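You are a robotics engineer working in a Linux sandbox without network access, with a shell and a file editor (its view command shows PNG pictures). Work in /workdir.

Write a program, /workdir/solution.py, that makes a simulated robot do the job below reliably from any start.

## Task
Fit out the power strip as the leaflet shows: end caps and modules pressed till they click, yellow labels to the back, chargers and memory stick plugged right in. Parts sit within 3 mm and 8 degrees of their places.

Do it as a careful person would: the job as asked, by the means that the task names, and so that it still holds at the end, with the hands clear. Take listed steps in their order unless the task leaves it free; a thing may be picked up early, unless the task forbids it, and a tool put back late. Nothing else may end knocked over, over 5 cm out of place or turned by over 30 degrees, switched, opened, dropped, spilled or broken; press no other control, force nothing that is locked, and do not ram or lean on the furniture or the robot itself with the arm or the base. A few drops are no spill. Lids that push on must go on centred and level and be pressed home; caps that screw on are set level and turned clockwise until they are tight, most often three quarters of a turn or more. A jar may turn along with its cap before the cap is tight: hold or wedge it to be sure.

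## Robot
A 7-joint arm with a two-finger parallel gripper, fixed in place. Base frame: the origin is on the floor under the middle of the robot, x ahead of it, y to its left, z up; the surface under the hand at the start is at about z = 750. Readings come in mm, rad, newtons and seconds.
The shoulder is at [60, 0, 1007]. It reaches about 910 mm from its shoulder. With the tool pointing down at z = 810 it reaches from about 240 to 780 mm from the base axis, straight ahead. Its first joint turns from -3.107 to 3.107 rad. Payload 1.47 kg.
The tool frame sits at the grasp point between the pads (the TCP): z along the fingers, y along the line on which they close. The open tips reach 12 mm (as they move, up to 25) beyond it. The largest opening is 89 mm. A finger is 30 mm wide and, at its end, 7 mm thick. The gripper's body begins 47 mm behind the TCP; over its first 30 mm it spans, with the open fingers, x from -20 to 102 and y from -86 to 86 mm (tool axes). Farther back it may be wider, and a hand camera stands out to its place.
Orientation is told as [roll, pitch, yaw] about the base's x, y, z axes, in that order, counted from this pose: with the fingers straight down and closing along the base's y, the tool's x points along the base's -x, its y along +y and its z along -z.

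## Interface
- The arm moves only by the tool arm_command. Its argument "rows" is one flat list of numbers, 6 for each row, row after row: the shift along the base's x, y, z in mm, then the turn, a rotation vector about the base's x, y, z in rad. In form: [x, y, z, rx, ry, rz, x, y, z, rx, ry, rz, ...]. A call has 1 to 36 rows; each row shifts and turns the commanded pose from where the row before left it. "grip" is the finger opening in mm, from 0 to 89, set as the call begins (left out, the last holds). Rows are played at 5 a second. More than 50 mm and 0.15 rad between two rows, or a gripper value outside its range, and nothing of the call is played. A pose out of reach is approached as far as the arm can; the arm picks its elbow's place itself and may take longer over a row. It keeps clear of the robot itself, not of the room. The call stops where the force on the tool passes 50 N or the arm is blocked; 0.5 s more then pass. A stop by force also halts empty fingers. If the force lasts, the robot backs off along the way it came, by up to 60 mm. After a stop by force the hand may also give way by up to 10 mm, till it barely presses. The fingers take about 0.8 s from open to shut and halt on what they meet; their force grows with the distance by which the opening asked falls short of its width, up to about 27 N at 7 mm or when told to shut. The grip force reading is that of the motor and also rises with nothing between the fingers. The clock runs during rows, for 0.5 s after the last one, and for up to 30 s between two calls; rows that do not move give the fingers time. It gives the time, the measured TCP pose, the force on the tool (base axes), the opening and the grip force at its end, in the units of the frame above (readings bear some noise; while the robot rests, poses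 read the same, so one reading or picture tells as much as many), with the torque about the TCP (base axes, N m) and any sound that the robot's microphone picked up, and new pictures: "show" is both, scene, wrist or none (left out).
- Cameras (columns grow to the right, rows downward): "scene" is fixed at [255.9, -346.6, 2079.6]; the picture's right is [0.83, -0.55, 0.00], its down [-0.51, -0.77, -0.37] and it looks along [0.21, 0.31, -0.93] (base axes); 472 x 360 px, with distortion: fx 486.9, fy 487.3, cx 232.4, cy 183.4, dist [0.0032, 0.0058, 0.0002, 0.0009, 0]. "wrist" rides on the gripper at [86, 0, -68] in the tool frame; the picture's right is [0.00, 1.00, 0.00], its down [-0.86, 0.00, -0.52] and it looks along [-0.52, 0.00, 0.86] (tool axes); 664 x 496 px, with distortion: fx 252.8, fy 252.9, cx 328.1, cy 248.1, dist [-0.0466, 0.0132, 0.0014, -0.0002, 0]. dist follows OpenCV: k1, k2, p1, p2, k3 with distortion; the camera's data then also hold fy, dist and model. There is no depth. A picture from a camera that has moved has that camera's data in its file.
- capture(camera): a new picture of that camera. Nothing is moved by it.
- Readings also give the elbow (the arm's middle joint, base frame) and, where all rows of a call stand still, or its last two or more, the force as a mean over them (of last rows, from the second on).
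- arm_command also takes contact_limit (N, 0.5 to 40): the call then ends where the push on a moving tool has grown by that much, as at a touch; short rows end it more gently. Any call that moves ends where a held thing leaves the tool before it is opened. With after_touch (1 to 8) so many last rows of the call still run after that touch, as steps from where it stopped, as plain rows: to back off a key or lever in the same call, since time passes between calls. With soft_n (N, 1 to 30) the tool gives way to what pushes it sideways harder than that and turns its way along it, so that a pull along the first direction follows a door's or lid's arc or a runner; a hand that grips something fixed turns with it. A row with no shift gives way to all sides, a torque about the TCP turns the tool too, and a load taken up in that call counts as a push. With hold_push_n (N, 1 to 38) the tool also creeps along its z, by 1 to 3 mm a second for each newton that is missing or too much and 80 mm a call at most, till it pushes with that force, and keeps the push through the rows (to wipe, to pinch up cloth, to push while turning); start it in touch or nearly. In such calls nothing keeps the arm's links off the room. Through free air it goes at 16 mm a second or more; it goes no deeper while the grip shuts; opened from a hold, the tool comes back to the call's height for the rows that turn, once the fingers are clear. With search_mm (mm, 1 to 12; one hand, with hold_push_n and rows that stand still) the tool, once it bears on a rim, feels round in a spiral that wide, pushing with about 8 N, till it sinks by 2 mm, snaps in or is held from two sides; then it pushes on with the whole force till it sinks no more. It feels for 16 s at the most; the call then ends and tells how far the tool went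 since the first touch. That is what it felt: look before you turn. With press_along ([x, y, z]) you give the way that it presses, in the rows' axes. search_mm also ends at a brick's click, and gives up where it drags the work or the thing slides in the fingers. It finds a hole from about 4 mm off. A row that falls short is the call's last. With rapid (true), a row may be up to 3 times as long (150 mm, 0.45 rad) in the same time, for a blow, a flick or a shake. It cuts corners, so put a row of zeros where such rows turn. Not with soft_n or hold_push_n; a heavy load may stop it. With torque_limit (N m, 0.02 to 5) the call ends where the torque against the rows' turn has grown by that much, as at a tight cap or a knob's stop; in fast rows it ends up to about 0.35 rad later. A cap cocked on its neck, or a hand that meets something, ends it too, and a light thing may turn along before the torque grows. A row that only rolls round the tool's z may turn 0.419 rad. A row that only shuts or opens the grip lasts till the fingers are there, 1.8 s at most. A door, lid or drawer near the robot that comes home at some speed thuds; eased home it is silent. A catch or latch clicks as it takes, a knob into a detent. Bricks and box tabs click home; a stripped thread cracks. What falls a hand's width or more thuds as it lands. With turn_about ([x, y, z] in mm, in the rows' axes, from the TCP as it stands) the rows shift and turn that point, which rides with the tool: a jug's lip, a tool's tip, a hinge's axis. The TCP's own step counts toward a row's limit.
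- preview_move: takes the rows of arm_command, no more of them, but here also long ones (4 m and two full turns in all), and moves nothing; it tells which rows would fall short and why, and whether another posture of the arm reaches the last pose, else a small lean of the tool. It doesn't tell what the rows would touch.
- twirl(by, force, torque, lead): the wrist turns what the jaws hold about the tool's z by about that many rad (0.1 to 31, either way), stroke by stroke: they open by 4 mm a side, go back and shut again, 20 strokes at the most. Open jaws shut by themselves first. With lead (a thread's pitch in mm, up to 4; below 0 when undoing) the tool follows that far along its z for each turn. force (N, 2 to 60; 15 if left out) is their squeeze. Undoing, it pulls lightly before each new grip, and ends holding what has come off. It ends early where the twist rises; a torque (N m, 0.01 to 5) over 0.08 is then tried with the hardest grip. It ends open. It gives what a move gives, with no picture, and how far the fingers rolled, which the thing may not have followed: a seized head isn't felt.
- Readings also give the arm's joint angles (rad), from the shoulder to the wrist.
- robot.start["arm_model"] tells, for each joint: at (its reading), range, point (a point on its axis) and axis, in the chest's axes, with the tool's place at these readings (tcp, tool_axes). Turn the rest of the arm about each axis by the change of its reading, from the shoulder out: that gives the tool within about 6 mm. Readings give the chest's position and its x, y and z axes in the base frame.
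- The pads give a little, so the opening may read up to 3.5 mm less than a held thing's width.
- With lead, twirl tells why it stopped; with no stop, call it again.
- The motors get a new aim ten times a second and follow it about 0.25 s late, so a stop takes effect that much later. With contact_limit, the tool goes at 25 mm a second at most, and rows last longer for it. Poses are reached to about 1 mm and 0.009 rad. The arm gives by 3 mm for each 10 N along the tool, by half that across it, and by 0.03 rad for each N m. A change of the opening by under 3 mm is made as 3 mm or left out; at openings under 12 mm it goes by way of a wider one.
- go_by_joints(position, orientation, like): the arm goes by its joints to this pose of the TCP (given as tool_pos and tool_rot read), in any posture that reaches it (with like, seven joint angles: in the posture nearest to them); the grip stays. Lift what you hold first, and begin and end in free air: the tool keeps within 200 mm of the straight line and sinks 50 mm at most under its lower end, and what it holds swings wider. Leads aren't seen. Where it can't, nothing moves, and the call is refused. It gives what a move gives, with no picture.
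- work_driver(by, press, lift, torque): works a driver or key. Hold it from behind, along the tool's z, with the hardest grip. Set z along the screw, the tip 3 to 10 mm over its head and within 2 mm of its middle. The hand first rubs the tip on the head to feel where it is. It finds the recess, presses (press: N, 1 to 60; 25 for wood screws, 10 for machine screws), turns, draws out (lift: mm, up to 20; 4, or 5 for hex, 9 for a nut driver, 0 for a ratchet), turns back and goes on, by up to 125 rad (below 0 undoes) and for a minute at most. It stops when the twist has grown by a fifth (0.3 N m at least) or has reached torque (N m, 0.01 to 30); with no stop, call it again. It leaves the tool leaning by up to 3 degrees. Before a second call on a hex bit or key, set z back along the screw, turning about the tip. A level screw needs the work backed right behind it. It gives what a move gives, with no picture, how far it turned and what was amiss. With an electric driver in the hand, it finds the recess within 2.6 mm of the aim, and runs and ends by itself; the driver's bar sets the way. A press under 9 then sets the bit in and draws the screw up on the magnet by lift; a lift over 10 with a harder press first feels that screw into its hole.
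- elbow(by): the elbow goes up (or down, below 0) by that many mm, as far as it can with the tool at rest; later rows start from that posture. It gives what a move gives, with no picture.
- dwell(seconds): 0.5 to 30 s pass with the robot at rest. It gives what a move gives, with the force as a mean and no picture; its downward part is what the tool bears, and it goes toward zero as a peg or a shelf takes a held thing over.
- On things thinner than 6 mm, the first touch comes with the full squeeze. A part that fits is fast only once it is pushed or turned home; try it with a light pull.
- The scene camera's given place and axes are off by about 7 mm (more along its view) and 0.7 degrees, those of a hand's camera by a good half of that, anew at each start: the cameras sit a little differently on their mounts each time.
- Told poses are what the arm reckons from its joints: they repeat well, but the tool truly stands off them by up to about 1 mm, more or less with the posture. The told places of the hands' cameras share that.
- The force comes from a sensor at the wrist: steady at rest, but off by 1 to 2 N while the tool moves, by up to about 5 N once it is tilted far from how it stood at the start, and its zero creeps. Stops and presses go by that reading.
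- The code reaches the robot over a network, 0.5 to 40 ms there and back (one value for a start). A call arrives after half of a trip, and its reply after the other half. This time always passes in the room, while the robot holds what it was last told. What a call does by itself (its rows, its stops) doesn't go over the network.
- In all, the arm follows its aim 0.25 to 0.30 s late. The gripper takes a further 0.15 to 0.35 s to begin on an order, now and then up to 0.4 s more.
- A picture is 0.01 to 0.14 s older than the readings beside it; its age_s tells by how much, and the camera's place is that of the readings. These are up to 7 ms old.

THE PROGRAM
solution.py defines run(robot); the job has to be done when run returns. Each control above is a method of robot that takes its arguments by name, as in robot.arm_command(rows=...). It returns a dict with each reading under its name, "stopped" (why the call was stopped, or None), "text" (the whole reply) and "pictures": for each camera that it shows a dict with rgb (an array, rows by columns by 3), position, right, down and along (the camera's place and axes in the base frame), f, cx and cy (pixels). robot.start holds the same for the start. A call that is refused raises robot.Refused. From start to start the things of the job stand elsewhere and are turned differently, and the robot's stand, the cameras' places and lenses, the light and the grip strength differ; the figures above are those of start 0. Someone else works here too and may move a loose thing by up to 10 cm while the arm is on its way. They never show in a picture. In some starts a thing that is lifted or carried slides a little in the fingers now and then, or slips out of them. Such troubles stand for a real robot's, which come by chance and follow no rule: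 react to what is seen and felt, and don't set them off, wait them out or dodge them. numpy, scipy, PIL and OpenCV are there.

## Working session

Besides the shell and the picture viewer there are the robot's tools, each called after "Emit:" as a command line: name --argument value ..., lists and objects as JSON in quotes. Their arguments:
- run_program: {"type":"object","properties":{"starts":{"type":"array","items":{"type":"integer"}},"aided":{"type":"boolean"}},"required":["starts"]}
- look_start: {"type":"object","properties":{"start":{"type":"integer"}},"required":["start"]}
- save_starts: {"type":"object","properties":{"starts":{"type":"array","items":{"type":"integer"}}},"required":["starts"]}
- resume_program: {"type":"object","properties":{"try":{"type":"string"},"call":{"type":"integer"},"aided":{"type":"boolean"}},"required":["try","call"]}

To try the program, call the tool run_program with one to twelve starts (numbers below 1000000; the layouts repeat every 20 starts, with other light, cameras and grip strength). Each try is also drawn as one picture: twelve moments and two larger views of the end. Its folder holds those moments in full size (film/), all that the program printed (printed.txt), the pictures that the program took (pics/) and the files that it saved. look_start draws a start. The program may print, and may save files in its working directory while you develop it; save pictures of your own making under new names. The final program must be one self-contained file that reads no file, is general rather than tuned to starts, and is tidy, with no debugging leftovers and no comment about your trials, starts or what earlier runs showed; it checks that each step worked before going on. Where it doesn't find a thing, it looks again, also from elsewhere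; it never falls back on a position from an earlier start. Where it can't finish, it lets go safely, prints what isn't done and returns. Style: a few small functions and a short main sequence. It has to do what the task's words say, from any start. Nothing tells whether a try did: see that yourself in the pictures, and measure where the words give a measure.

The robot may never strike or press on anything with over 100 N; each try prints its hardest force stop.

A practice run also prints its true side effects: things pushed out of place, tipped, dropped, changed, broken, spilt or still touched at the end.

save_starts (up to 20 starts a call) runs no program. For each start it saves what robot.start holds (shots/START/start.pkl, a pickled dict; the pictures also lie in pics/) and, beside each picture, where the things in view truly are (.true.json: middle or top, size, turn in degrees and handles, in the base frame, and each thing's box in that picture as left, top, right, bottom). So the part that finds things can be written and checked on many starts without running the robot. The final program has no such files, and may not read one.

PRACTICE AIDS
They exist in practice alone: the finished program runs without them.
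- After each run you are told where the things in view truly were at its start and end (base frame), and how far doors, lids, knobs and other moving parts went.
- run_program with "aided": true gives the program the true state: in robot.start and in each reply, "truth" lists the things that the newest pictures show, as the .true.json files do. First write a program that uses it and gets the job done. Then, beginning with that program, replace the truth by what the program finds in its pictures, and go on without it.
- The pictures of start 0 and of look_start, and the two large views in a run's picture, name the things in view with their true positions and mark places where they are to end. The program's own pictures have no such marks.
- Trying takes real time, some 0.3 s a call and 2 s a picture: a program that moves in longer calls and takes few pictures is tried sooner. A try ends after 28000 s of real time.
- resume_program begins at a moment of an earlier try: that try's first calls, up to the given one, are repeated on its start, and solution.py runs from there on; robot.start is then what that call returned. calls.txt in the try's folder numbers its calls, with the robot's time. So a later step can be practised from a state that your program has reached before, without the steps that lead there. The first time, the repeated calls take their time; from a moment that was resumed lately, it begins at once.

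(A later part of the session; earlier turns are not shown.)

```bash
cd /workdir; sed -n '/^@24 calib/p;/^@2[5-9] close/,$p' runs/010_start0/log.txt | head -48 | cut -c1-200; echo; grep '^@' runs/010_start8/log.txt | grep -v ' found ' | head -20 | cut -c1-180
```

```text
@26 close left end cap 0.99 at [ 566.2 -239.8  773.5] yaw -97 tilt 0 ERR [ 0.2  0.2 -2.5] dyaw 0.2 ttilt 0
@26 grasp left end cap seat w 57 tcp [-5.8   0.   51.05] z [-0.  0. -1.] x [ 1. -0. -0.]
   #27 p[566.5, -233.9, 851.4] r[-0.005, -0.004, 1.45] F[0.0, -0.3, 0.1] op 66.9 {'grip': 67.0} 
   #28 p[566.6, -234.6, 802.4] r[-0.004, -0.004, 1.45] F[0.5, -0.2, 0.0] op 66.9 {'contact_limit': 5} 
   #29 p[566.6, -234.5, 802.4] r[-0.005, -0.004, 1.45] F[0.3, -0.1, 0.2] op 58.0 {'grip': 0.0} 
   #30 p[566.5, -235.1, 827.9] r[0.002, -0.007, 1.45] F[0.2, 0.0, -0.4] op 58.0 {'contact_limit': 25} 
   #31 p[566.9, -235.5, 858.9] r[0.002, -0.007, 1.45] F[0.1, 0.0, -0.4] op 58.0  
   #32 p[563.3, 137.2, 864.0] r[-0.003, -0.002, 1.74] F[-0.2, 0.3, -0.3] op 58.0  
@33 held left end cap 0.85 at [564.1 132.1 835.6] yaw -80 tilt 1 ERR [-0.9  1.1 -2.4] dyaw -0.3 ttilt 0 moved [-0.59  0.2  -0.49] [-0.01 -0.69 -0.01]
@33 track strip 0.98 0.98 [-0.2   0.7   0.05] -0.05
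   #34 p[563.2, 136.7, 862.9] r[-0.005, 0.011, 1.74] F[0.2, -0.2, -0.1] op 58.0 {'contact_limit': 8} 
   #35 p[563.6, 137.0, 841.8] r[0.002, 0.017, 1.732] F[0.2, -0.5, -0.2] op 58.0 {'contact_limit': 8} 
   #36 p[563.6, 136.1, 840.1] r[0.0, 0.017, 1.732] F[-0.7, -0.2, 0.8] op 58.0 {'contact_limit': 5} ['stopped in row 1: TOUCH']
   #37 p[563.5, 136.4, 839.9] r[-0.004, 0.021, 1.729] F[-1.0, -0.8, 5.0] op 58.0  
   #38 p[564.7, 136.8, 839.8] r[-0.003, 0.023, 1.73] F[-1.6, -0.3, 10.0] op 58.0  
   #39 p[564.9, 136.9, 839.7] r[-0.003, 0.025, 1.73] F[-3.7, -0.8, 13.7] op 58.0  
   #40 p[565.0, 137.0, 839.7] r[-0.003, 0.025, 1.73] F[-3.3, -0.6, 13.5] op 58.0  
   #41 p[562.8, 136.7, 840.1] r[0.0, 0.016, 1.732] F[-0.5, -0.4, 2.9] op 58.0  
@41 on the rim 39.97
   #42 p[563.1, 137.1, 806.6] r[-0.002, 0.0, 1.742] F[0.4, -0.8, 1.0] op 58.0 {'hold_push_n': 14, 'search_mm': 4} ['the tool went since the first touch: [0.6, 0.2, -33.6]', 'heard: snap', 'stopped in 
@42 TROUBLE stopped in row 3: it sank and bears again, or is held from two sides; the commanded pose is now the measured one
   #43 p[563.6, 137.4, 859.1] r[-0.002, 0.0, 1.742] F[0.0, 0.1, -0.1] op 58.0  ['heard: pop']
   #44 p[566.8, -234.8, 859.1] r[0.002, 0.006, 1.45] F[-0.2, 0.1, 0.1] op 58.0  
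   #45 p[567.2, -234.1, 831.3] r[0.002, 0.006, 1.45] F[-0.1, 0.3, -0.1] op 58.0 {'contact_limit': 8} 
@46 held left end cap 0.96 at [ 566.3 -239.3  803.3] yaw -97 tilt 1 ERR [ 0.3  0.7 -2.7] dyaw 0.1 ttilt 0 moved [-0.34  0.02 -0.33] [ 0.05 -0.5  -0.05]
   #47 p[566.9, -235.0, 809.8] r[-0.005, 0.009, 1.45] F[-0.2, -0.4, 0.1] op 58.0 {'contact_limit': 8} 
   #48 p[567.0, -235.0, 802.5] r[-0.005, 0.011, 1.45] F[-0.2, 0.1, 1.3] op 58.0 {'contact_limit': 5} ['stopped in row 2: TOUCH']
   #49 p[567.2, -235.1, 802.4] r[-0.004, 0.009, 1.45] F[-0.7, 0.3, 4.0] op 58.0  
   #50 p[567.4, -235.2, 802.4] r[-0.002, 0.008, 1.452] F[-1.7, 0.8, 6.0] op 58.0  
   #51 p[567.3, -235.2, 802.4] r[-0.005, 0.009, 1.45] F[-0.4, 0.0, 5.3] op 58.0  
   #52 p[567.0, -235.0, 802.6] r[-0.007, 0.01, 1.452] F[1.4, -1.1, 2.5] op 58.0  
   #53 p[566.7, -234.8, 802.5] r[-0.004, 0.008, 1.451] F[-0.3, 0.2, 1.0] op 58.0  
   #54 p[566.7, -234.8, 802.5] r[-0.004, 0.008, 1.451] F[0.0, -0.2, 0.1] op 68.3 {'grip': 68.0} 
   #55 p[567.1, -234.5, 847.8] r[-0.004, 0.008, 1.451] F[0.2, 0.0, 0.2] op 68.3  
   #56 p[566.7, -235.4, 847.9] r[-0.004, 0.008, 1.451] F[0.2, -0.2, 0.4] op 74.5 {'grip': 74.3} 
   #57 p[566.4, -235.2, 950.2] r[-0.005, 0.008, 1.451] F[0.2, -0.2, 0.3] op 74.5  
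   #58 p[566.4, -235.2, 950.0] r[-0.005, 0.008, 1.451] F[0.3, -0.3, 0.3] op 88.8 {'grip': 89.0} 
   #59 p[351.5, 331.6, 1002.8] r[0.002, 0.103, -2.292] F[0.0, 0.0, -0.2] op 88.8  
   #61 p[447.9, 210.1, 1003.6] r[0.002, 0.096, -2.641] F[0.4, -0.1, 0.0] op 88.8  
   #63 p[495.8, 66.7, 1003.7] r[-0.005, 0.103, -2.991] F[0.1, -0.4, 0.2] op 88.8  
   #65 p[492.5, -87.5, 1003.2] r[0.0, 0.098, 2.946] F[0.2, -0.1, 0.3] op 88.8  
   #67 p[436.4, -230.4, 1004.1] r[0.005, 0.099, 2.585] F[0.0, -0.1, 0.3] op 88.8  
@68 strip 0.97 [584.58   1.86 749.76]
@68 found left end cap 0.96 at [ 566.3 -240.8  774.4] yaw -97 tilt 1 ERR [ 0.3  0.2 -1.6] dyaw 0.3 ttilt 0
@68 found usb module 0.91 at [536.9 288.  772.1] yaw -87 tilt 0 ERR [-1.1  0.  -0.9] dyaw -0.1 ttilt 0
@68 found blank module 0.83 at [531.1 342.4 772.5] yaw -82 tilt 0 ERR [-0.9 -0.6 -0.5] dyaw 0.3 ttilt 0
@68 found network module 0.77 at [524.7 397.1 772. ] yaw -79 tilt 0 ERR [-1.3  0.1 -1. ] dyaw -0.2 ttilt 0
@68 found white socket module 0.68 at [627.1 249.7 772. ] yaw -91 tilt 0 ERR [ 0.1  0.7 -1. ] dyaw -0.6 ttilt 0

@13 strip 0.95 [583.91  38.97 753.04]
@24 calibrated [583.88  38.66 749.99] [-1.27  1.81  3.68  0.32  0.11  0.02] [0.95, 0.96, 0.97, 0.98, 0.96]
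@27 not at its place left end cap 0.13 at [ 525.  -210.7  776.4] yaw -96 tilt 0 ERR [-11.   28.3   0.4] dyaw 14.5 ttilt 0
@27 close left end cap 0.78 at [ 536.  -239.   774.7] yaw 69 tilt 180 ERR [-0.   0.  -1.3] dyaw 179.5 ttilt 0
@30 close left end cap 0.97 at [ 536.  -240.   774.2] yaw 68 tilt 180 ERR [ 0.  -1.  -1.8] dyaw 179.4 ttilt 0
@30 grasp left end cap [ 406.64 -237.15  794.6 ] w 57 tcp [ 0.2  -0.   -6.05] z [0. 0. 1.] x [-1.  0.  0.]
@38 held left end cap 0.76 at [ 404.4 -235.5  800.3] yaw -35 tilt 176 ERR [-2.6  1.5 -3.7] dyaw 179.4 ttilt 0 moved [-4.34  0.07  1.9 ] [ 0.04  4.2  -0.03]
@48 close left end cap 0.8 at [ 407.9 -237.2  769.2] yaw -35 tilt 180 ERR [-1.1  0.8 -2.8] dyaw -179.9 ttilt 0
@48 grasp left end cap [ 406.64 -237.15  794.6 ] w 57 tcp [ 0.2  -0.   -6.05] z [0. 0. 1.] x [-1.  0.  0.]
@56 held left end cap 0.76 at [ 404.6 -235.9  801.2] yaw -34 tilt 176 ERR [-2.4  2.1 -3.8] dyaw 179.7 ttilt 0 moved [-3.52  0.    0.88] [-0.01  4.48  0.02]
@66 close left end cap 0.8 at [ 407.8 -238.1  769.5] yaw -34 tilt 180 ERR [-1.2  0.9 -2.5] dyaw 179.7 ttilt 0
@66 grasp left end cap [ 406.64 -237.15  794.6 ] w 57 tcp [ 0.2  -0.   -6.05] z [0. 0. 1.] x [-1.  0.  0.]
@74 held left end cap 0.78 at [ 404.3 -235.4  800.6] yaw -34 tilt 176 ERR [-2.7  1.6 -4.4] dyaw 179.5 ttilt 0 moved [-3.76 -0.08  1.16] [-0.05  4.11  0.07]
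@84 close left end cap 0.84 at [ 406.5 -237.5  769.2] yaw -34 tilt 180 ERR [-1.5  0.5 -2.8] dyaw 179.7 ttilt 0
@84 grasp left end cap [ 406.64 -237.15  794.6 ] w 57 tcp [ 0.2  -0.   -6.05] z [0. 0. 1.] x [-1.  0.  0.]
@92 held left end cap 0.75 at [ 406.3 -237.6  803.4] yaw -34 tilt 180 ERR [-0.7  0.4 -2.6] dyaw 179.6 ttilt 0 moved [ 0.33 -0.26 -0.83] [-0.07 -0.17  0.09]
@102 close left end cap 0.86 at [ 407.1 -237.2  769.5] yaw -35 tilt 180 ERR [-0.9  0.8 -2.5] dyaw 179.2 ttilt 0
@102 grasp left end cap [ 406.64 -237.15  794.6 ] w 57 tcp [ 0.2  -0.   -6.05] z [0. 0. 1.] x [-1.  0.  0.]
@110 held left end cap 0.78 at [ 406.7 -236.5  799.5] yaw -34 tilt 180 ERR [-0.3  0.5 -2.5] dyaw 179.8 ttilt 1 moved [ 0.5  -0.39  2.42] [ 0.17 -0.54 -0.13]
@121 close left end cap 0.84 at [ 405.9 -236.7  769.7] yaw -35 tilt 180 ERR [-1.1  0.3 -2.3] dyaw 179.4 ttilt 0
```

```bash
cd /workdir && ls -ld --time-style=full-iso runs/009_start13 runs/010_start*/ runs/010_start*/log.txt runs/009_start13/log.txt | cut -c30-; ls --time-style=full-iso -l runs/009_start13/pics | sed -n '2,4p;$p' | cut -c25-; grep '^@' runs/010_start4/log.txt | grep -v ' found \|strip ' | awk -F'[@ ]' '$2>380' | head -32 | cut -c1-180; grep -h "since the first" runs/010_start*/log.txt | sed 's/.*since the first touch//' | cut -c1-150
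```

```text
96 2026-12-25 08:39:53.532742989 +0000 runs/009_start13
77 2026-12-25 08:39:20.839116286 +0000 runs/009_start13/log.txt
96 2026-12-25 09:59:23.996971047 +0000 runs/010_start0/
66 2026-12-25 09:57:04.324357220 +0000 runs/010_start0/log.txt
96 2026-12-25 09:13:22.960839052 +0000 runs/010_start1/
43 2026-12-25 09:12:21.200263000 +0000 runs/010_start1/log.txt
96 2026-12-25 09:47:53.848938054 +0000 runs/010_start4/
74 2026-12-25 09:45:53.884554949 +0000 runs/010_start4/log.txt
96 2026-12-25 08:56:15.696789943 +0000 runs/010_start8/
56 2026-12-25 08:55:32.048990079 +0000 runs/010_start8/log.txt
    273 1970-01-01 00:00:00.000000000 +0000 000_scene.json
 225083 1970-01-01 00:00:00.000000000 +0000 000_scene.png
    274 1970-01-01 00:00:00.000000000 +0000 000_wrist.json
 481245 1970-01-01 00:00:00.000000000 +0000 415_wrist.png
@388 close right end cap 0.82 at [ 407.1 -148.2  763.5] yaw -169 tilt 90 ERR [-0.9  0.8  0.5] dyaw 0.2 ttilt 90
@393 close right end cap 0.66 at [ 408.5 -148.3  761.9] yaw -169 tilt 90 ERR [ 0.5  0.7 -1.1] dyaw -0.0 ttilt 90
@398 close right end cap 0.82 at [ 407.1 -148.1  763.5] yaw -169 tilt 90 ERR [-0.9  0.9  0.5] dyaw 0.2 ttilt 90
@398 grasp right end cap [ 430.54 -156.66  762.8 ] w 57 tcp [23.25 -0.   22.5 ] z [-1.  0. -0.] x [ 0. -0. -1.]
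@406 held right end cap 0.81 at [ 407.9 -146.8  790.8] yaw -23 tilt 91 ERR [-0.1  0.2 -1.2] dyaw -12.8 ttilt 90 moved [-1.96  0.17  1.33] [-0.03  0.99  0.04]
@417 close right end cap 0.97 at [ 409.8 -148.2  764.1] yaw 157 tilt 90 ERR [-0.2  0.8  1.1] dyaw 179.8 ttilt 90
@420 close right end cap 0.96 at [ 409.4 -148.4  760.9] yaw -23 tilt 90 ERR [-0.6  0.6 -2.1] dyaw 0.0 ttilt 90
@420 grasp right end cap [ 430.54 -156.66  762.8 ] w 57 tcp [23.25 -0.   22.5 ] z [-1.  0. -0.] x [ 0. -0. -1.]
@428 held right end cap 0.82 at [ 410.6 -148.6  793.6] yaw -23 tilt 91 ERR [-0.4  0.4 -1.4] dyaw 33.1 ttilt 90 moved [ 0.23  0.08 -1.05] [-0.03  0.93  0.05]
@438 close right end cap 0.89 at [ 409.8 -147.9  760.4] yaw 157 tilt 90 ERR [-1.2  0.1 -2.6] dyaw 180.0 ttilt 90
@438 grasp right end cap [ 431.86 -143.55  762.8 ] w 57 tcp [23.25  0.   22.5 ] z [-1.  0. -0.] x [-0.  0.  1.]
@446 held right end cap 0.81 at [ 411.9 -148.2  792.2] yaw 11 tilt 97 ERR [ 1.9 -0.2 -3.8] dyaw -25.0 ttilt 89 moved [-1.2  -0.39 -2.08] [-0.13 -6.71  0.15]
@457 close right end cap 0.73 at [ 407.8 -147.5  761.9] yaw -169 tilt 90 ERR [-1.2  0.5 -1.1] dyaw -0.0 ttilt 90
@457 grasp right end cap [ 430.54 -156.66  762.8 ] w 57 tcp [23.25 -0.   22.5 ] z [-1.  0. -0.] x [ 0. -0. -1.]
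@465 held right end cap 0.75 at [ 409.5 -148.2  792.2] yaw -23 tilt 86 ERR [ 0.5 -0.2 -1.8] dyaw 23.3 ttilt 90 moved [-0.97 -0.05  2.1 ] [-0.11 -4.38  0.11]
@476 close right end cap 0.95 at [ 408.5 -146.9  764.3] yaw -24 tilt 90 ERR [-0.5  1.1  1.3] dyaw -0.8 ttilt 90
@479 close right end cap 0.94 at [ 408.5 -147.3  761. ] yaw 156 tilt 90 ERR [-0.5  0.7 -2. ] dyaw 179.3 ttilt 90
@479 grasp right end cap [ 431.86 -143.55  762.8 ] w 57 tcp [23.25  0.   22.5 ] z [-1.  0. -0.] x [-0.  0.  1.]
@487 held right end cap 0.91 at [ 411.3 -148.2  794. ] yaw 11 tilt 90 ERR [ 1.3 -0.2 -1. ] dyaw -36.9 ttilt 89 moved [-0.81 -0.25 -0.93] [-0.13  0.47  0.14]
@499 close right end cap 0.59 at [ 404.6 -148.2  764.7] yaw -169 tilt 90 ERR [-4.4 -0.2  1.7] dyaw -1.0 ttilt 90
@499 grasp right end cap [ 404.64 -148.25  794.6 ] w 57 tcp [ 15.53   0.   -10.05] z [-0.5   0.    0.87] x [0.87 0.   0.5 ]
@507 held right end cap 0.97 at [ 400.8 -148.9  797.4] yaw -169 tilt 179 ERR [-2.2  0.1 -0.6] dyaw -0.1 ttilt 180 moved [-0.47 -0.02  5.84] [-0.04 -0.55  0.08]
@517 not at its place right end cap 0.53 at [ 405.1 -148.8  773.1] yaw -169 tilt 180
@517 close right end cap 0.61 at [ 406.1 -149.1  775.4] yaw 10 tilt 0
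@522 close right end cap 0.99 at [ 407.5 -148.4  772.6] yaw 10 tilt 1
@522 grasp right end cap seat w 57 tcp [ 6.2  -0.   47.05] z [-0.  0. -1.] x [ 1. -0. -0.]
@529 held right end cap 0.85 at [ 579.9 -175.9  837. ] yaw -72 tilt 0 ERR [-0.1  1.1  0. ] dyaw -179.7 ttilt 179 moved [-0.11 -0.46 -0.09] [ 0.07  0.11 -0.02]
@541 on the rim 38.54
@546 held right end cap 0.77 at [ 581.8 -177.3  837.2] yaw -72 tilt 1 ERR [-0.2  1.7  0.2] dyaw -179.9 ttilt 179 moved [-0.76 -0.15  0.3 ] [ 0.04 -0.64 -0.02]
@558 on the rim 38.06
@563 held right end cap 0.84 at [ 581.8 -177.4  837.2] yaw -72 tilt 0 ERR [ 0.8  1.6 -0.8] dyaw -179.7 ttilt 179 moved [0.01 0.06 0.16] [-0.01  0.02  0.02]
@574 on the rim 38.05
: [0.6, 0.2, -33.6]', 'heard: snap', 'stopped in row 3: it sank and bears again, or is held from two sides']
: [0.5, 0.9, -33.6]', 'heard: snap', 'stopped in row 3: it sank and bears again, or is held from two sides']
: [-0.4, 0.4, -33.5]', 'heard: snap', 'stopped in row 3: it sank and bears again, or is held from two sides']
: [1.3, 0.6, -33.4]', 'heard: snap', 'stopped in row 3: it sank and bears again, or is held from two sides']
: [-0.7, 0.3, -33.5]', 'heard: snap', 'stopped in row 3: it sank and bears again, or is held from two sides']
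: [-0.8, 0.4, -33.9]', 'heard: snap', 'stopped in row 3: it sank and bears again, or is held from two sides']
: [-0.1, 0.1, -33.5]', 'heard: snap', 'stopped in row 3: it sank and bears again, or is held from two sides']
: [0.4, -0.4, -33.4]', 'heard: snap', 'stopped in row 3: it sank and bears again, or is held from two sides']
: [1.2, 0.0, -33.2]', 'heard: snap', 'stopped in row 3: it sank and bears again, or is held from two sides']
: [0.9, 0.2, -33.7]', 'heard: snap', 'stopped in row 3: it sank and bears again, or is held from two sides']
: [0.2, -3.6, -5.1]', 'stopped in row 3: it sank and bears again, or is held from two sides']
: [-0.1, -0.3, -17.7]', 'stopped in row 3: it sank and bears again, or is held from two sides']
: [1.9, 0.4, -17.6]', 'stopped in row 3: it sank and bears again, or is held from two sides']
: [0.8, -0.5, -33.4]', 'heard: snap', 'stopped in row 3: it sank and bears again, or is held from two sides']
: [0.6, 0.9, -33.6]', 'heard: snap', 'stopped in row 3: it sank and bears again, or is held from two sides']
: [0.9, 0.3, -33.5]', 'heard: snap', 'stopped in row 3: it sank and bears again, or is held from two sides']
: [0.7, 0.5, -33.3]', 'heard: snap', 'stopped in row 3: it sank and bears again, or is held from two sides']
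: [0.9, 0.4, -33.9]', 'heard: snap', 'stopped in row 3: it sank and bears again, or is held from two sides']
: [0.5, 0.2, 0.1]']
: [0.2, -0.5, 0.1]']
: [0.1, 0.1, -0.1]']
: [-4.2, -5.6, -2.2]']
: [0.3, -0.3, -1.9]']
: [-2.9, -9.6, -1.5]']
: [-2.1, -8.4, -1.9]']
: [4.8, -4.7, -2.4]']
: [0.0, -10.4, -1.7]']
```

```bash
cd /workdir && grep '^@' runs/010_start4/log.txt | grep -v ' found \| strip 0' | awk -F'[@ ]' '$2<390' | cut -c1-150 | grep -v grasp | tail -22; grep -n 'left the tool' runs/010_start4/log.txt | head -3 | cut -c1-250
```

```text
@230 TROUBLE stopped in row 3: it sank and bears again, or is held from two sides; the commanded pose is now the measured one
@234 held left end cap 0.94 at [ 497.7 -317.5  804.7] yaw -107 tilt 0 ERR [ 0.7  1.5 -1.3] dyaw 0.1 ttilt 1 moved [ 0.18 -0.29 -0.41] [ 0.07  0.17 -0.
@258 close left end cap 0.88 at [ 482.5 -398.1  774.6] yaw -89 tilt 0 ERR [ 0.5  0.9 -1.4] dyaw -0.1 ttilt 0
@265 held left end cap 0.82 at [500.   74.1 828.6] yaw -72 tilt 2 ERR [-0.   1.1 -1.4] dyaw -0.5 ttilt 1 moved [-1.12 -0.08  7.2 ] [-0.12 -2.27  0.14]
@265 track strip 1.0 1.0 [-0.98 -1.14  0.25] -0.27
@273 on the rim 39.86
@274 TROUBLE stopped in row 3: it sank and bears again, or is held from two sides; the commanded pose is now the measured one
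@278 held left end cap 0.93 at [ 482.4 -397.4  805.1] yaw -89 tilt 0 ERR [ 0.4  1.6 -1.9] dyaw -0.1 ttilt 1 moved [-0.28 -0.26 -0.42] [ 0.07  0.48 -0.
@301 close left end cap 0.88 at [ 482.6 -397.6  774.3] yaw -89 tilt 0 ERR [ 0.6  1.4 -1.7] dyaw 0.1 ttilt 0
@307 TROUBLE stopped in row 12: the held thing left the tool; the commanded pose is now the measured one
@322 close left end cap 0.94 at [ 496.5 -318.2  774.9] yaw -106 tilt 0 ERR [ 0.5  0.8 -1.1] dyaw -0.4 ttilt 0
@329 held left end cap 0.91 at [499.1  72.7 833.8] yaw -72 tilt 3 ERR [ 0.1  1.7 -1.2] dyaw -0.2 ttilt 2 moved [-1.98 -0.09  2.87] [-0.06 -2.78  0.07]
@329 track strip 1.0 1.0 [-0.87  0.36  0.09] -0.09
@336 inserted left end cap True over seat -2.25 room 54.89
@340 check left end cap 0.72 [-0.65 -0.16 -1.92] at [499.   72.4 779.2] yaw -72 tilt 1 ERR [-0.   0.4 -1.8] dyaw 0.2 ttilt 0
@343 close right end cap 0.82 at [407.3 -29.6 762.2] yaw 149 tilt 90 ERR [ 2.3 -0.6 -0.8] dyaw 1.3 ttilt 90
@346 close right end cap 0.88 at [404.5 -27.9 760.2] yaw -31 tilt 91 ERR [-0.5  1.1 -2.8] dyaw -178.6 ttilt 90
@354 held right end cap 0.86 at [ 410.3 -148.7  794. ] yaw -23 tilt 91 ERR [-0.7  0.3 -2. ] dyaw 150.1 ttilt 90 moved [-0.11  0.47 -1.26] [-0.11  0.38
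@365 close right end cap 0.95 at [ 411.7 -146.9  763.9] yaw -23 tilt 90 ERR [-0.3  1.1  0.9] dyaw -0.5 ttilt 90
@368 close right end cap 0.9 at [ 411.3 -147.5  760.7] yaw 157 tilt 90 ERR [-0.7  0.5 -2.3] dyaw 179.7 ttilt 90
@376 held right end cap 0.88 at [ 410.9 -147.5  793.8] yaw 11 tilt 89 ERR [ 0.9  0.5 -1.2] dyaw 10.4 ttilt 90 moved [-0.21  0.02 -0.7 ] [-0.1   0.88  
@388 close right end cap 0.82 at [ 407.1 -148.2  763.5] yaw -169 tilt 90 ERR [-0.9  0.8  0.5] dyaw 0.2 ttilt 90
384:   #307 p[498.5, 79.3, 865.5] r[0.003, 0.004, 1.887] F[-0.4, 0.1, 0.1] op 0.0  ['stopped in row 12: the held thing left the tool']
385:@307 TROUBLE stopped in row 12: the held thing left the tool; the commanded pose is now the measured one
```

```bash
cd /workdir && sed -n '/^@301 close/,/#310 /p' runs/010_start4/log.txt | cut -c1-170; grep -h '^@.* held' runs/010_start[014]/log.txt | sed 's/ at .*moved/ /' | awk '{gsub(/[][]/," "); if ($(NF-3)>2.5 || $(NF-3)<-2.5) print}' | cut -c1-100 | head -40; grep -c '^@.* held' runs/010_start[0148]/log.txt
```

```text
@301 close left end cap 0.88 at [ 482.6 -397.6  774.3] yaw -89 tilt 0 ERR [ 0.6  1.4 -1.7] dyaw 0.1 ttilt 0
@301 grasp left end cap seat w 57 tcp [-5.8   0.   51.05] z [-0.  0. -1.] x [ 1. -0. -0.]
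   #302 p[482.3, -392.3, 853.2] r[0.0, -0.002, 1.59] F[-0.2, 0.3, -0.3] op 66.8 {'grip': 67.0} 
   #303 p[482.7, -391.2, 802.7] r[0.0, -0.004, 1.588] F[-0.5, 0.4, -0.1] op 66.8 {'contact_limit': 5} 
   #304 p[482.6, -391.4, 803.1] r[0.0, -0.003, 1.585] F[-0.8, 0.4, -0.4] op 58.0 {'grip': 0.0} 
   #305 p[482.6, -391.7, 828.0] r[0.0, -0.003, 1.585] F[-0.5, 0.4, -0.4] op 58.0 {'contact_limit': 25} 
   #306 p[483.0, -391.9, 860.2] r[0.0, -0.003, 1.585] F[-0.3, 0.5, -0.2] op 58.0  
   #307 p[498.5, 79.3, 865.5] r[0.003, 0.004, 1.887] F[-0.4, 0.1, 0.1] op 0.0  ['stopped in row 12: the held thing left the tool']
@307 TROUBLE stopped in row 12: the held thing left the tool; the commanded pose is now the measured one
   #308 p[498.2, 79.4, 950.0] r[0.003, 0.004, 1.887] F[-0.4, 0.3, 0.0] op 0.0  
   #309 p[498.3, 79.5, 949.9] r[0.003, 0.004, 1.887] F[-0.3, 0.4, 0.1] op 88.8 {'grip': 89.0} 
   #310 p[350.3, 330.7, 1004.9] r[0.003, 0.094, -2.29] F[-0.6, 0.4, 0.1] op 88.8  
@42 TROUBLE stopped in row 3: it sank and bears again, or is held from two sides; the commanded pose
@88 TROUBLE stopped in row 3: it sank and bears again, or is held from two sides; the commanded pose
@134 TROUBLE stopped in row 3: it sank and bears again, or is held from two sides; the commanded pos
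@181 TROUBLE stopped in row 3: it sank and bears again, or is held from two sides; the commanded pos
@227 TROUBLE stopped in row 3: it sank and bears again, or is held from two sides; the commanded pos
@271 TROUBLE stopped in row 3: it sank and bears again, or is held from two sides; the commanded pos
@314 TROUBLE stopped in row 3: it sank and bears again, or is held from two sides; the commanded pos
@318 held left end cap 0.89   -1.14 -0.37  3.38    0.04 -2.23 -0.04 
@358 TROUBLE stopped in row 3: it sank and bears again, or is held from two sides; the commanded pos
@407 TROUBLE stopped in row 3: it sank and bears again, or is held from two sides; the commanded pos
@451 TROUBLE stopped in row 3: it sank and bears again, or is held from two sides; the commanded pos
@455 held left end cap 0.9   -0.82  0.07  4.45    0.01 -1.68 -0.03 
@697 held video module 0.86    1.69 -0.04 -3.42   -0.05  7.81  0.06 
@809 held white charger 0.26   1.14 0.08 6.4     0.01  2.21 -0.   
@883 TROUBLE stopped in row 3: it sank and bears again, or is held from two sides; the commanded pos
@90 TROUBLE stopped in row 3: it sank and bears again, or is held from two sides; the commanded pose
@395 held video module 0.81   -0.66  0.09  3.43    0.03 -2.33 -0.03 
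@487 held video module 0.85    2.09  0.12 -4.22    0.06  7.41 -0.05 
@507 held video module 0.85    1.83  0.08 -3.92    0.1   8.46 -0.08 
@48 TROUBLE stopped in row 3: it sank and bears again, or is held from two sides; the commanded pose
@93 TROUBLE stopped in row 3: it sank and bears again, or is held from two sides; the commanded pose
@139 TROUBLE stopped in row 3: it sank and bears again, or is held from two sides; the commanded pos
@186 TROUBLE stopped in row 3: it sank and bears again, or is held from two sides; the commanded pos
@230 TROUBLE stopped in row 3: it sank and bears again, or is held from two sides; the commanded pos
@265 held left end cap 0.82   -1.12 -0.08  7.2    -0.12 -2.27  0.14 
@274 TROUBLE stopped in row 3: it sank and bears again, or is held from two sides; the commanded pos
@307 TROUBLE stopped in row 12: the held thing left the tool; the commanded pose is now the measured
@329 held left end cap 0.91   -1.98 -0.09  2.87   -0.06 -2.78  0.07 
@507 held right end cap 0.97   -0.47 -0.02  5.84   -0.04 -0.55  0.08 
runs/010_start0/log.txt:46
runs/010_start1/log.txt:18
runs/010_start4/log.txt:40
runs/010_start8/log.txt:12
```

```bash
cd /workdir && grep '^@' runs/010_start1/log.txt | grep -v ' found ' | awk -F'[@ ]' '$2>330' | cut -c1-175 | tail -42
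```

```text
@341 inserted network module True over seat -0.23 room 23.54
@345 check network module 0.39 [-0.16  0.15  0.24] at [618.1   2.9 782.6] yaw -91 tilt 0 ERR [ 0.1 -0.1 -1.4] dyaw 0.4 ttilt 1
@348 close video module 0.86 at [525.3 155.  759.8] yaw -163 tilt 85 ERR [-0.7 -0.  -0.2] dyaw -179.9 ttilt 85
@348 grasp video module [464.7  171.11 758.52] w 45 tcp [-28.4    0.    29.04] z [ 0.98  0.   -0.17] x [-0.17  0.   -0.98]
@356 held video module 0.83 at [447.  163.5 788.4] yaw -157 tilt 83 ERR [-0.  -0.5 -2.6] dyaw -175.1 ttilt 85 moved [-0.58 -0.06  2.34] [-0.01 -2.01 -0.  ]
@367 not at its place video module 0.23 at [446.6 164.  758.3] yaw -157 tilt 85 ERR [-0.4 -0.  -1.7] dyaw 179.9 ttilt 85
@367 close video module 0.71 at [446.4 163.6 760.1] yaw 23 tilt 85 ERR [-0.6 -0.4  0.1] dyaw -0.2 ttilt 85
@367 grasp video module [464.7  171.11 758.52] w 45 tcp [16.77 -0.   27.04] z [-0.98  0.   -0.17] x [ 0.17 -0.   -0.98]
@375 held video module 0.84 at [448.  164.  790.8] yaw 23 tilt 89 ERR [ 1.   1.  -0.2] dyaw -0.1 ttilt 85 moved [ 1.81 -0.04 -1.75] [ 0.    4.99 -0.01]
@387 not at its place video module 0.2 at [447.1 164.  760.9] yaw 23 tilt 85 ERR [1.1 1.  0.9] dyaw -0.1 ttilt 85
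@387 close video module 0.75 at [445.6 163.  760.4] yaw 23 tilt 85 ERR [-0.4 -0.   0.4] dyaw -0.2 ttilt 85
@387 grasp video module [464.7  171.11 758.52] w 45 tcp [16.77 -0.   27.04] z [-0.98  0.   -0.17] x [ 0.17 -0.   -0.98]
@395 held video module 0.81 at [446.8 163.1 787.1] yaw 23 tilt 82 ERR [-1.2 -0.9 -2.9] dyaw -2.0 ttilt 85 moved [-0.66  0.09  3.43] [ 0.03 -2.33 -0.03]
@407 close video module 0.95 at [448.  164.  758.6] yaw 23 tilt 85 ERR [-0.   0.  -1.4] dyaw -0.1 ttilt 85
@407 grasp video module [464.7  171.11 758.52] w 45 tcp [20.71 -0.   27.74] z [-0.98  0.   -0.17] x [ 0.17 -0.   -0.98]
@415 held video module 0.82 at [446.2 163.2 788.9] yaw 23 tilt 82 ERR [-0.8 -0.8 -3.1] dyaw -4.1 ttilt 85 moved [-0.73  0.12  1.96] [-0.03 -2.29  0.03]
@427 close video module 0.91 at [448.  164.6 758.5] yaw 23 tilt 85 ERR [-1.  -0.4 -1.5] dyaw -0.3 ttilt 85
@427 grasp video module [464.7  171.11 758.52] w 45 tcp [20.71 -0.   27.74] z [-0.98  0.   -0.17] x [ 0.17 -0.   -0.98]
@435 held video module 0.85 at [446.2 162.7 789.1] yaw 23 tilt 82 ERR [-0.8 -0.3 -2.9] dyaw -1.1 ttilt 85 moved [-0.49  0.03  1.74] [ 0.01 -2.6  -0.  ]
@447 not at its place video module 0.4 at [447.  164.6 758.1] yaw 23 tilt 85 ERR [-1.  -0.4 -1.9] dyaw -0.1 ttilt 85
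@447 TROUBLE the video module is not where it was
@460 strip 0.8 [618.39  59.14 748.92]
@463 not at its place video module 0.38 at [449.8 165.  761.1] yaw 23 tilt 85 ERR [1.8 0.  1.1] dyaw -0.4 ttilt 85
@463 TROUBLE the video module is not where it was
@476 strip 0.82 [617.84  60.75 750.04]
@479 close video module 0.9 at [448.1 164.4 758.5] yaw -158 tilt 85 ERR [ 0.1 -0.6 -1.5] dyaw 179.4 ttilt 85
@479 grasp video module [422.64 248.1  758.52] w 45 tcp [-28.4    0.    29.04] z [ 0.98  0.   -0.17] x [-0.17  0.   -0.98]
@487 held video module 0.85 at [408.1 237.8 791.9] yaw -146 tilt 92 ERR [ 1.1  0.8 -0.1] dyaw 177.2 ttilt 85 moved [ 2.09  0.12 -4.22] [ 0.06  7.41 -0.05]
@499 not at its place video module 0.24 at [408.1 238.2 761.2] yaw -145 tilt 85 ERR [2.1 1.2 1.2] dyaw -179.4 ttilt 85
@499 close video module 0.8 at [406.6 237.1 760.5] yaw -145 tilt 85 ERR [0.6 0.1 0.5] dyaw -179.4 ttilt 85
@499 grasp video module [422.64 248.1  758.52] w 45 tcp [-17.07   0.    27.04] z [ 0.98  0.   -0.17] x [-0.17  0.   -0.98]
@507 held video module 0.85 at [407.9 237.9 791.9] yaw -145 tilt 93 ERR [ 0.9 -0.1  0.9] dyaw 178.5 ttilt 86 moved [ 1.83  0.08 -3.92] [ 0.1   8.46 -0.08]
@519 not at its place video module 0.3 at [406.  237.6 762. ] yaw -146 tilt 85 ERR [2.  1.6 2. ] dyaw 179.3 ttilt 85
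@519 TROUBLE the video module is not where it was
@532 strip 0.38 [618.6   44.33 748.86]
```

```bash
cd /workdir && sed -n '/^@8[56][0-9] close memory/,/#897 /p' runs/010_start0/log.txt | cut -c1-190; grep '^@' runs/010_start0/log.txt | grep -v ' found ' | awk -F'[@ ]' '$2>480 && $2<860' | grep -v 'track\|close' | cut -c1-165
```

```text
@863 close memory stick 0.78 at [ 653.5 -367.   789. ] yaw -89 tilt 0 ERR [-0.5  1.  -2. ] dyaw 1.0 ttilt 0
@863 grasp memory stick seat w 18 tcp [ 5.2  -0.   56.13] z [ 0.17 -0.   -0.98] x [ 0.98 -0.    0.17]
   #864 p[653.7, -372.2, 868.3] r[0.002, 0.173, 1.585] F[-0.2, 0.1, -0.9] op 28.0 {'grip': 28.0} 
   #865 p[653.4, -372.1, 817.6] r[0.002, 0.173, 1.585] F[0.1, -0.6, -0.5] op 28.0 {'contact_limit': 5} 
   #866 p[653.5, -372.1, 817.8] r[0.002, 0.173, 1.585] F[0.1, -0.7, -0.5] op 17.9 {'grip': 0.0} 
   #867 p[653.4, -371.9, 842.8] r[0.002, 0.173, 1.585] F[-0.1, -0.5, -1.0] op 17.9 {'contact_limit': 25} 
   #868 p[653.1, -372.3, 917.8] r[0.002, 0.173, 1.585] F[0.0, -0.3, -0.8] op 17.9  
   #869 p[586.6, -38.1, 918.0] r[-0.001, 0.171, 1.798] F[-0.2, -0.7, -0.8] op 17.9  
   #870 p[586.4, -39.0, 868.8] r[-0.001, 0.171, 1.798] F[-0.1, -0.2, -0.8] op 17.9 {'contact_limit': 8} 
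@871 held memory stick 0.83 at [585.6 -35.4 839.2] yaw -77 tilt 8 ERR [-0.4 -1.4 -2.8] dyaw 1.0 ttilt 0 moved [5.43 0.   1.43] [-0.    8.69 -0.  ]
@871 track strip 0.79 0.79 [ 0.12 -0.36 -0.05] -0.05
   #872 p[588.0, -41.4, 867.9] r[-0.002, 0.028, 1.797] F[0.1, -0.3, -0.6] op 17.9 {'contact_limit': 8} 
   #873 p[586.3, -41.6, 861.9] r[0.003, 0.023, 1.798] F[-0.3, -0.3, -0.8] op 17.9 {'contact_limit': 8} 
   #874 p[587.1, -42.0, 861.6] r[0.003, 0.023, 1.798] F[-0.1, 0.0, -0.6] op 17.9 {'contact_limit': 8} 
   #875 p[587.1, -40.7, 862.8] r[-0.001, 0.023, 1.794] F[0.1, -0.5, -0.9] op 17.9 {'contact_limit': 8} 
   #876 p[587.5, -42.2, 862.8] r[-0.001, 0.023, 1.794] F[0.1, -0.2, -0.7] op 17.9 {'contact_limit': 8} 
   #877 p[588.2, -42.5, 856.1] r[-0.001, 0.023, 1.794] F[0.3, -0.6, -0.1] op 17.9 {'contact_limit': 5} ['stopped in row 2: TOUCH']
   #878 p[588.4, -42.6, 856.1] r[0.0, 0.021, 1.794] F[-2.0, -0.6, 5.1] op 17.9  
   #879 p[588.7, -42.7, 856.0] r[0.004, 0.019, 1.796] F[-4.3, -0.6, 10.6] op 17.9  
   #880 p[588.5, -42.7, 855.7] r[0.0, 0.019, 1.796] F[-3.8, -0.5, 12.7] op 17.9  
   #881 p[588.6, -42.8, 855.7] r[-0.002, 0.019, 1.796] F[-3.5, -0.6, 12.6] op 17.9  
   #882 p[588.3, -42.8, 855.8] r[-0.005, 0.022, 1.794] F[1.1, -0.2, 2.4] op 17.9  
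@882 on the rim 50.63
   #883 p[588.5, -46.5, 850.7] r[-0.005, 0.017, 1.796] F[0.7, 0.2, 0.0] op 17.9 {'hold_push_n': 14, 'search_mm': 4} ['the tool went since the first touch: [0.2, -3.6, -5.1]', 'stopped in row
@883 TROUBLE stopped in row 3: it sank and bears again, or is held from two sides; the commanded pose is now the measured one
   #884 p[588.0, -46.7, 917.5] r[-0.003, 0.016, 1.796] F[-0.2, -0.4, -0.9] op 17.9  
   #885 p[654.2, -375.2, 917.2] r[0.0, 0.023, 1.586] F[0.1, -0.3, -0.3] op 17.9  
   #886 p[653.3, -374.3, 847.5] r[0.002, 0.021, 1.587] F[-0.2, -0.1, -0.7] op 17.9 {'contact_limit': 8} 
@887 held memory stick 0.77 at [ 653.1 -366.3  818.5] yaw -89 tilt 0 ERR [ 0.1 -0.3 -3.5] dyaw -0.1 ttilt 9 moved [0.21 0.   0.29] [-0.    0.41  0.  ]
   #888 p[654.1, -375.5, 828.7] r[-0.005, 0.014, 1.586] F[0.1, 0.0, 2.4] op 17.9 {'contact_limit': 8} 
   #889 p[653.9, -375.5, 828.7] r[-0.002, 0.012, 1.588] F[-0.7, -0.2, 0.4] op 17.9 {'contact_limit': 5} ['stopped in row 1: TOUCH']
   #890 p[654.0, -375.6, 828.6] r[-0.003, 0.012, 1.588] F[-1.2, 0.2, 3.4] op 17.9  
   #891 p[654.2, -375.8, 828.6] r[-0.003, 0.012, 1.588] F[-1.6, 0.2, 4.7] op 17.9  
   #892 p[654.3, -375.8, 828.6] r[-0.007, 0.014, 1.587] F[-0.9, 0.0, 5.3] op 17.9  
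   #893 p[654.2, -375.7, 828.7] r[-0.007, 0.015, 1.587] F[0.6, -0.9, 2.0] op 17.9  
   #894 p[653.6, -375.4, 826.5] r[0.0, 0.01, 1.587] F[-0.2, -0.4, -0.1] op 28.0 {'grip': 27.9} 
   #895 p[653.1, -375.9, 871.5] r[0.0, 0.01, 1.587] F[-0.1, -0.2, -0.5] op 28.0  
   #896 p[653.1, -375.9, 871.5] r[0.0, 0.01, 1.587] F[0.0, -0.2, -0.6] op 33.9 {'grip': 34.0} 
   #897 p[652.2, -374.1, 949.6] r[-0.009, 0.016, 1.593] F[-0.4, -0.6, -0.7] op 33.9  
@485 held left end cap 0.81 at [549.2 126.3 836. ] yaw -77 tilt 1 ERR [ 0.2  0.3 -2. ] dyaw -0.2 ttilt 0 moved [-0.42  0.06 -1.2 ] [ 0.04 -1.21 -0.05]
@495 inserted left end cap True over seat -0.98 room 52.54
@499 check left end cap 0.69 [ 0.15  0.27 -1.35] at [548.9 126.6 778.3] yaw -77 tilt 0 ERR [-0.1 -0.4 -2.7] dyaw -0.1 ttilt 0
@502 grasp right end cap seat w 57 tcp [ 6.2  -0.   47.05] z [-0.  0. -1.] x [ 1. -0. -0.]
@509 held right end cap 0.84 at [ 606.5 -128.1  836.1] yaw -77 tilt 5 ERR [-0.5  0.9 -1.9] dyaw 0.1 ttilt 0 moved [ 2.37  0.09 -0.98] [ 0.08  5.51 -0.06]
@527 inserted right end cap True over seat -1.3 room 46.18
@531 check right end cap 0.82 [-1.03 -0.25 -1.83] at [ 606.8 -128.3  777.8] yaw -77 tilt 0 ERR [-0.2  0.7 -3.2] dyaw 0.0 ttilt 0
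@534 grasp switch module seat w 45 tcp [ 0.1  0.  54.5] z [ 0.  0. -1.] x [-1.  0. -0.]
@541 held switch module 0.69 at [557.5  87.5 834. ] yaw -77 tilt 2 ERR [ 0.5 -0.5  0. ] dyaw -0.1 ttilt 0 moved [0.37 0.4  0.6 ] [-0.06  1.8   0.05]
@555 inserted switch module True over seat -0.59 room 24.59
@559 check switch module 0.61 [0.09 0.03 0.23] at [557.4  88.6 784. ] yaw -77 tilt 0 ERR [ 0.4 -0.4 -0. ] dyaw 0.0 ttilt 0
@562 grasp white socket module seat w 45 tcp [ 0.1  0.  54.5] z [ 0.  0. -1.] x [-1.  0. -0.]
@569 held white socket module 0.67 at [567.9  44.6 833.8] yaw -77 tilt 0 ERR [-0.1 -0.4 -1.2] dyaw -0.2 ttilt 0 moved [ 0.38  0.51 -0.79] [ 0.14 -0.26 -0.03]
@581 inserted white socket module True over seat -0.24 room 23.41
@585 check white socket module 0.63 [ 0.07 -0.03 -0.3 ] at [567.6  43.8 782.3] yaw -77 tilt 0 ERR [-0.4 -0.2 -1.7] dyaw -0.0 ttilt 0
@585 TROUBLE the orange socket module can't be found
@598 strip 0.93 [578.18  -1.52 748.94]
@601 grasp orange socket module seat w 45 tcp [ 0.1  0.  54.5] z [ 0.  0. -1.] x [-1.  0. -0.]
@608 held orange socket module 0.96 at [578.6  -1.4 830.3] yaw -78 tilt 1 ERR [ 0.6 -0.4 -1.7] dyaw 0.5 ttilt 1 moved [-0.1   0.38  1.84] [ 0.15  0.46 -0.07]
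@620 inserted orange socket module True over seat -0.41 room 26.15
@624 check orange socket module 0.56 [ 0.19  0.31 -0.22] at [578.1  -0.8 782.3] yaw -77 tilt 0 ERR [ 0.1  0.2 -1.7] dyaw -0.0 ttilt 0
@627 grasp usb module seat w 45 tcp [ 8.85  0.   54.5 ] z [ 0.  0. -1.] x [-1.  0. -0.]
@634 held usb module 0.93 at [585.3 -35.2 833.3] yaw -77 tilt 2 ERR [ 0.3 -1.2 -2.7] dyaw -0.3 ttilt 4 moved [-1.84  0.14  0.53] [ 0.02 -2.31  0.01]
@651 inserted usb module True over seat -0.98 room 23.3
@655 check usb module 0.43 [-0.6   0.56  0.9 ] at [585.7 -33.5 783.3] yaw -77 tilt 0 ERR [-0.3  0.5 -0.7] dyaw -0.3 ttilt 1
@658 grasp network module seat w 45 tcp [ 5.85 -0.   54.5 ] z [-0.  0. -1.] x [ 1. -0. -0.]
@665 held network module 0.86 at [590.4 -58.2 832.9] yaw -77 tilt 2 ERR [-0.6  0.8 -2.1] dyaw 0.1 ttilt 0 moved [ 1.57 -0.32  0.72] [ 0.02  1.94 -0.04]
@682 inserted network module True over seat -0.18 room 24.26
@686 check network module 0.56 [-0.39  0.07  0.15] at [590.5 -56.1 782.4] yaw -77 tilt 1 ERR [-0.5  0.9 -2.6] dyaw -0.3 ttilt 2
@689 grasp video module [ 455.66 -270.68  758.52] w 45 tcp [24.65 -0.   28.43] z [-0.98  0.   -0.17] x [ 0.17 -0.   -0.98]
@697 held video module 0.86 at [ 441.5 -259.5  791.3] yaw -34 tilt 93 ERR [ 0.5 -0.5  0.3] dyaw 4.8 ttilt 85 moved [ 1.69 -0.04 -3.42] [-0.05  7.81  0.06]
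@710 grasp video module [ 438.01 -258.89  750.  ] w 45 tcp [16.83 -0.   44.1 ] z [-0.64  0.   -0.77] x [ 0.77 -0.   -0.64]
@718 held video module 0.78 at [ 436.3 -258.5  798.3] yaw -34 tilt 1 ERR [ 0.3  0.5 -0.7] dyaw 0.7 ttilt 0 moved [-0.29  0.06  1.34] [0.01 0.56 0.01]
@728 grasp video module seat w 45 tcp [ 8.85 -0.   54.5 ] z [-0.  0. -1.] x [ 1. -0. -0.]
@735 held video module 0.94 at [595.9 -79.1 830.8] yaw -77 tilt 2 ERR [-0.1  0.9 -2.2] dyaw -0.8 ttilt 0 moved [0.09 0.19 0.58] [-0.03  1.83 -0.03]
@755 inserted video module True over seat -0.44 room 23.75
@759 check video module 0.56 [ 0.48  0.63 -0.39] at [596.  -79.4 782. ] yaw -77 tilt 1 ERR [ 0.   0.6 -2. ] dyaw -0.1 ttilt 1
@762 grasp blank module seat w 45 tcp [-0.15  0.   51.  ] z [ 0.  0. -1.] x [-1.  0. -0.]
@769 held blank module 0.73 at [ 601.2 -103.3  833.3] yaw -77 tilt 2 ERR [ 0.2 -1.3 -2.7] dyaw -0.2 ttilt 0 moved [-0.06  0.59  0.96] [ 0.06  2.37 -0.  ]
@779 inserted blank module False over seat 11.08 room 9.84
@783 check blank module 0.48 [ 0.96  0.59 10.57] at [ 601.5 -102.4  793.2] yaw -77 tilt 1 ERR [ 0.5 -0.4 -2.8] dyaw 0.1 ttilt 3
@795 pressed blank module True over seat 0.56
@798 check blank module 0.64 [-0.17 -0.32 -0.73] at [ 600.5 -101.7  781.9] yaw -78 tilt 0 ERR [-0.5  0.3 -1.1] dyaw -0.7 ttilt 0
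@801 grasp white charger seat w 20 tcp [ 0.2 -0.  77.6] z [-0.  0. -1.] x [ 1. -0. -0.]
@809 held white charger 0.26 at [568.3  44.1 840.9] yaw -77 tilt 2 ERR [-0.7  0.1 -2.1] dyaw 0.0 ttilt 0 moved [1.14 0.08 6.4 ] [ 0.01  2.21 -0.  ]
@825 inserted white charger True over seat 5.88 room 45.57
@829 check white charger 0.92 [0.1  0.   0.24] at [567.5  43.8 817.8] yaw -77 tilt 0 ERR [-0.5 -0.2 -1.2] dyaw -0.1 ttilt 0
@832 grasp black charger seat w 20 tcp [ 0.2 -0.  77.6] z [-0.  0. -1.] x [ 1. -0. -0.]
@840 held black charger 0.49 at [577.5   0.4 846.5] yaw -77 tilt 1 ERR [-0.5 -0.6 -1.5] dyaw 0.0 ttilt 0 moved [-0.47  0.02  0.77] [ 0.   -0.45  0.  ]
@856 inserted black charger True over seat -0.05 room 47.43
```

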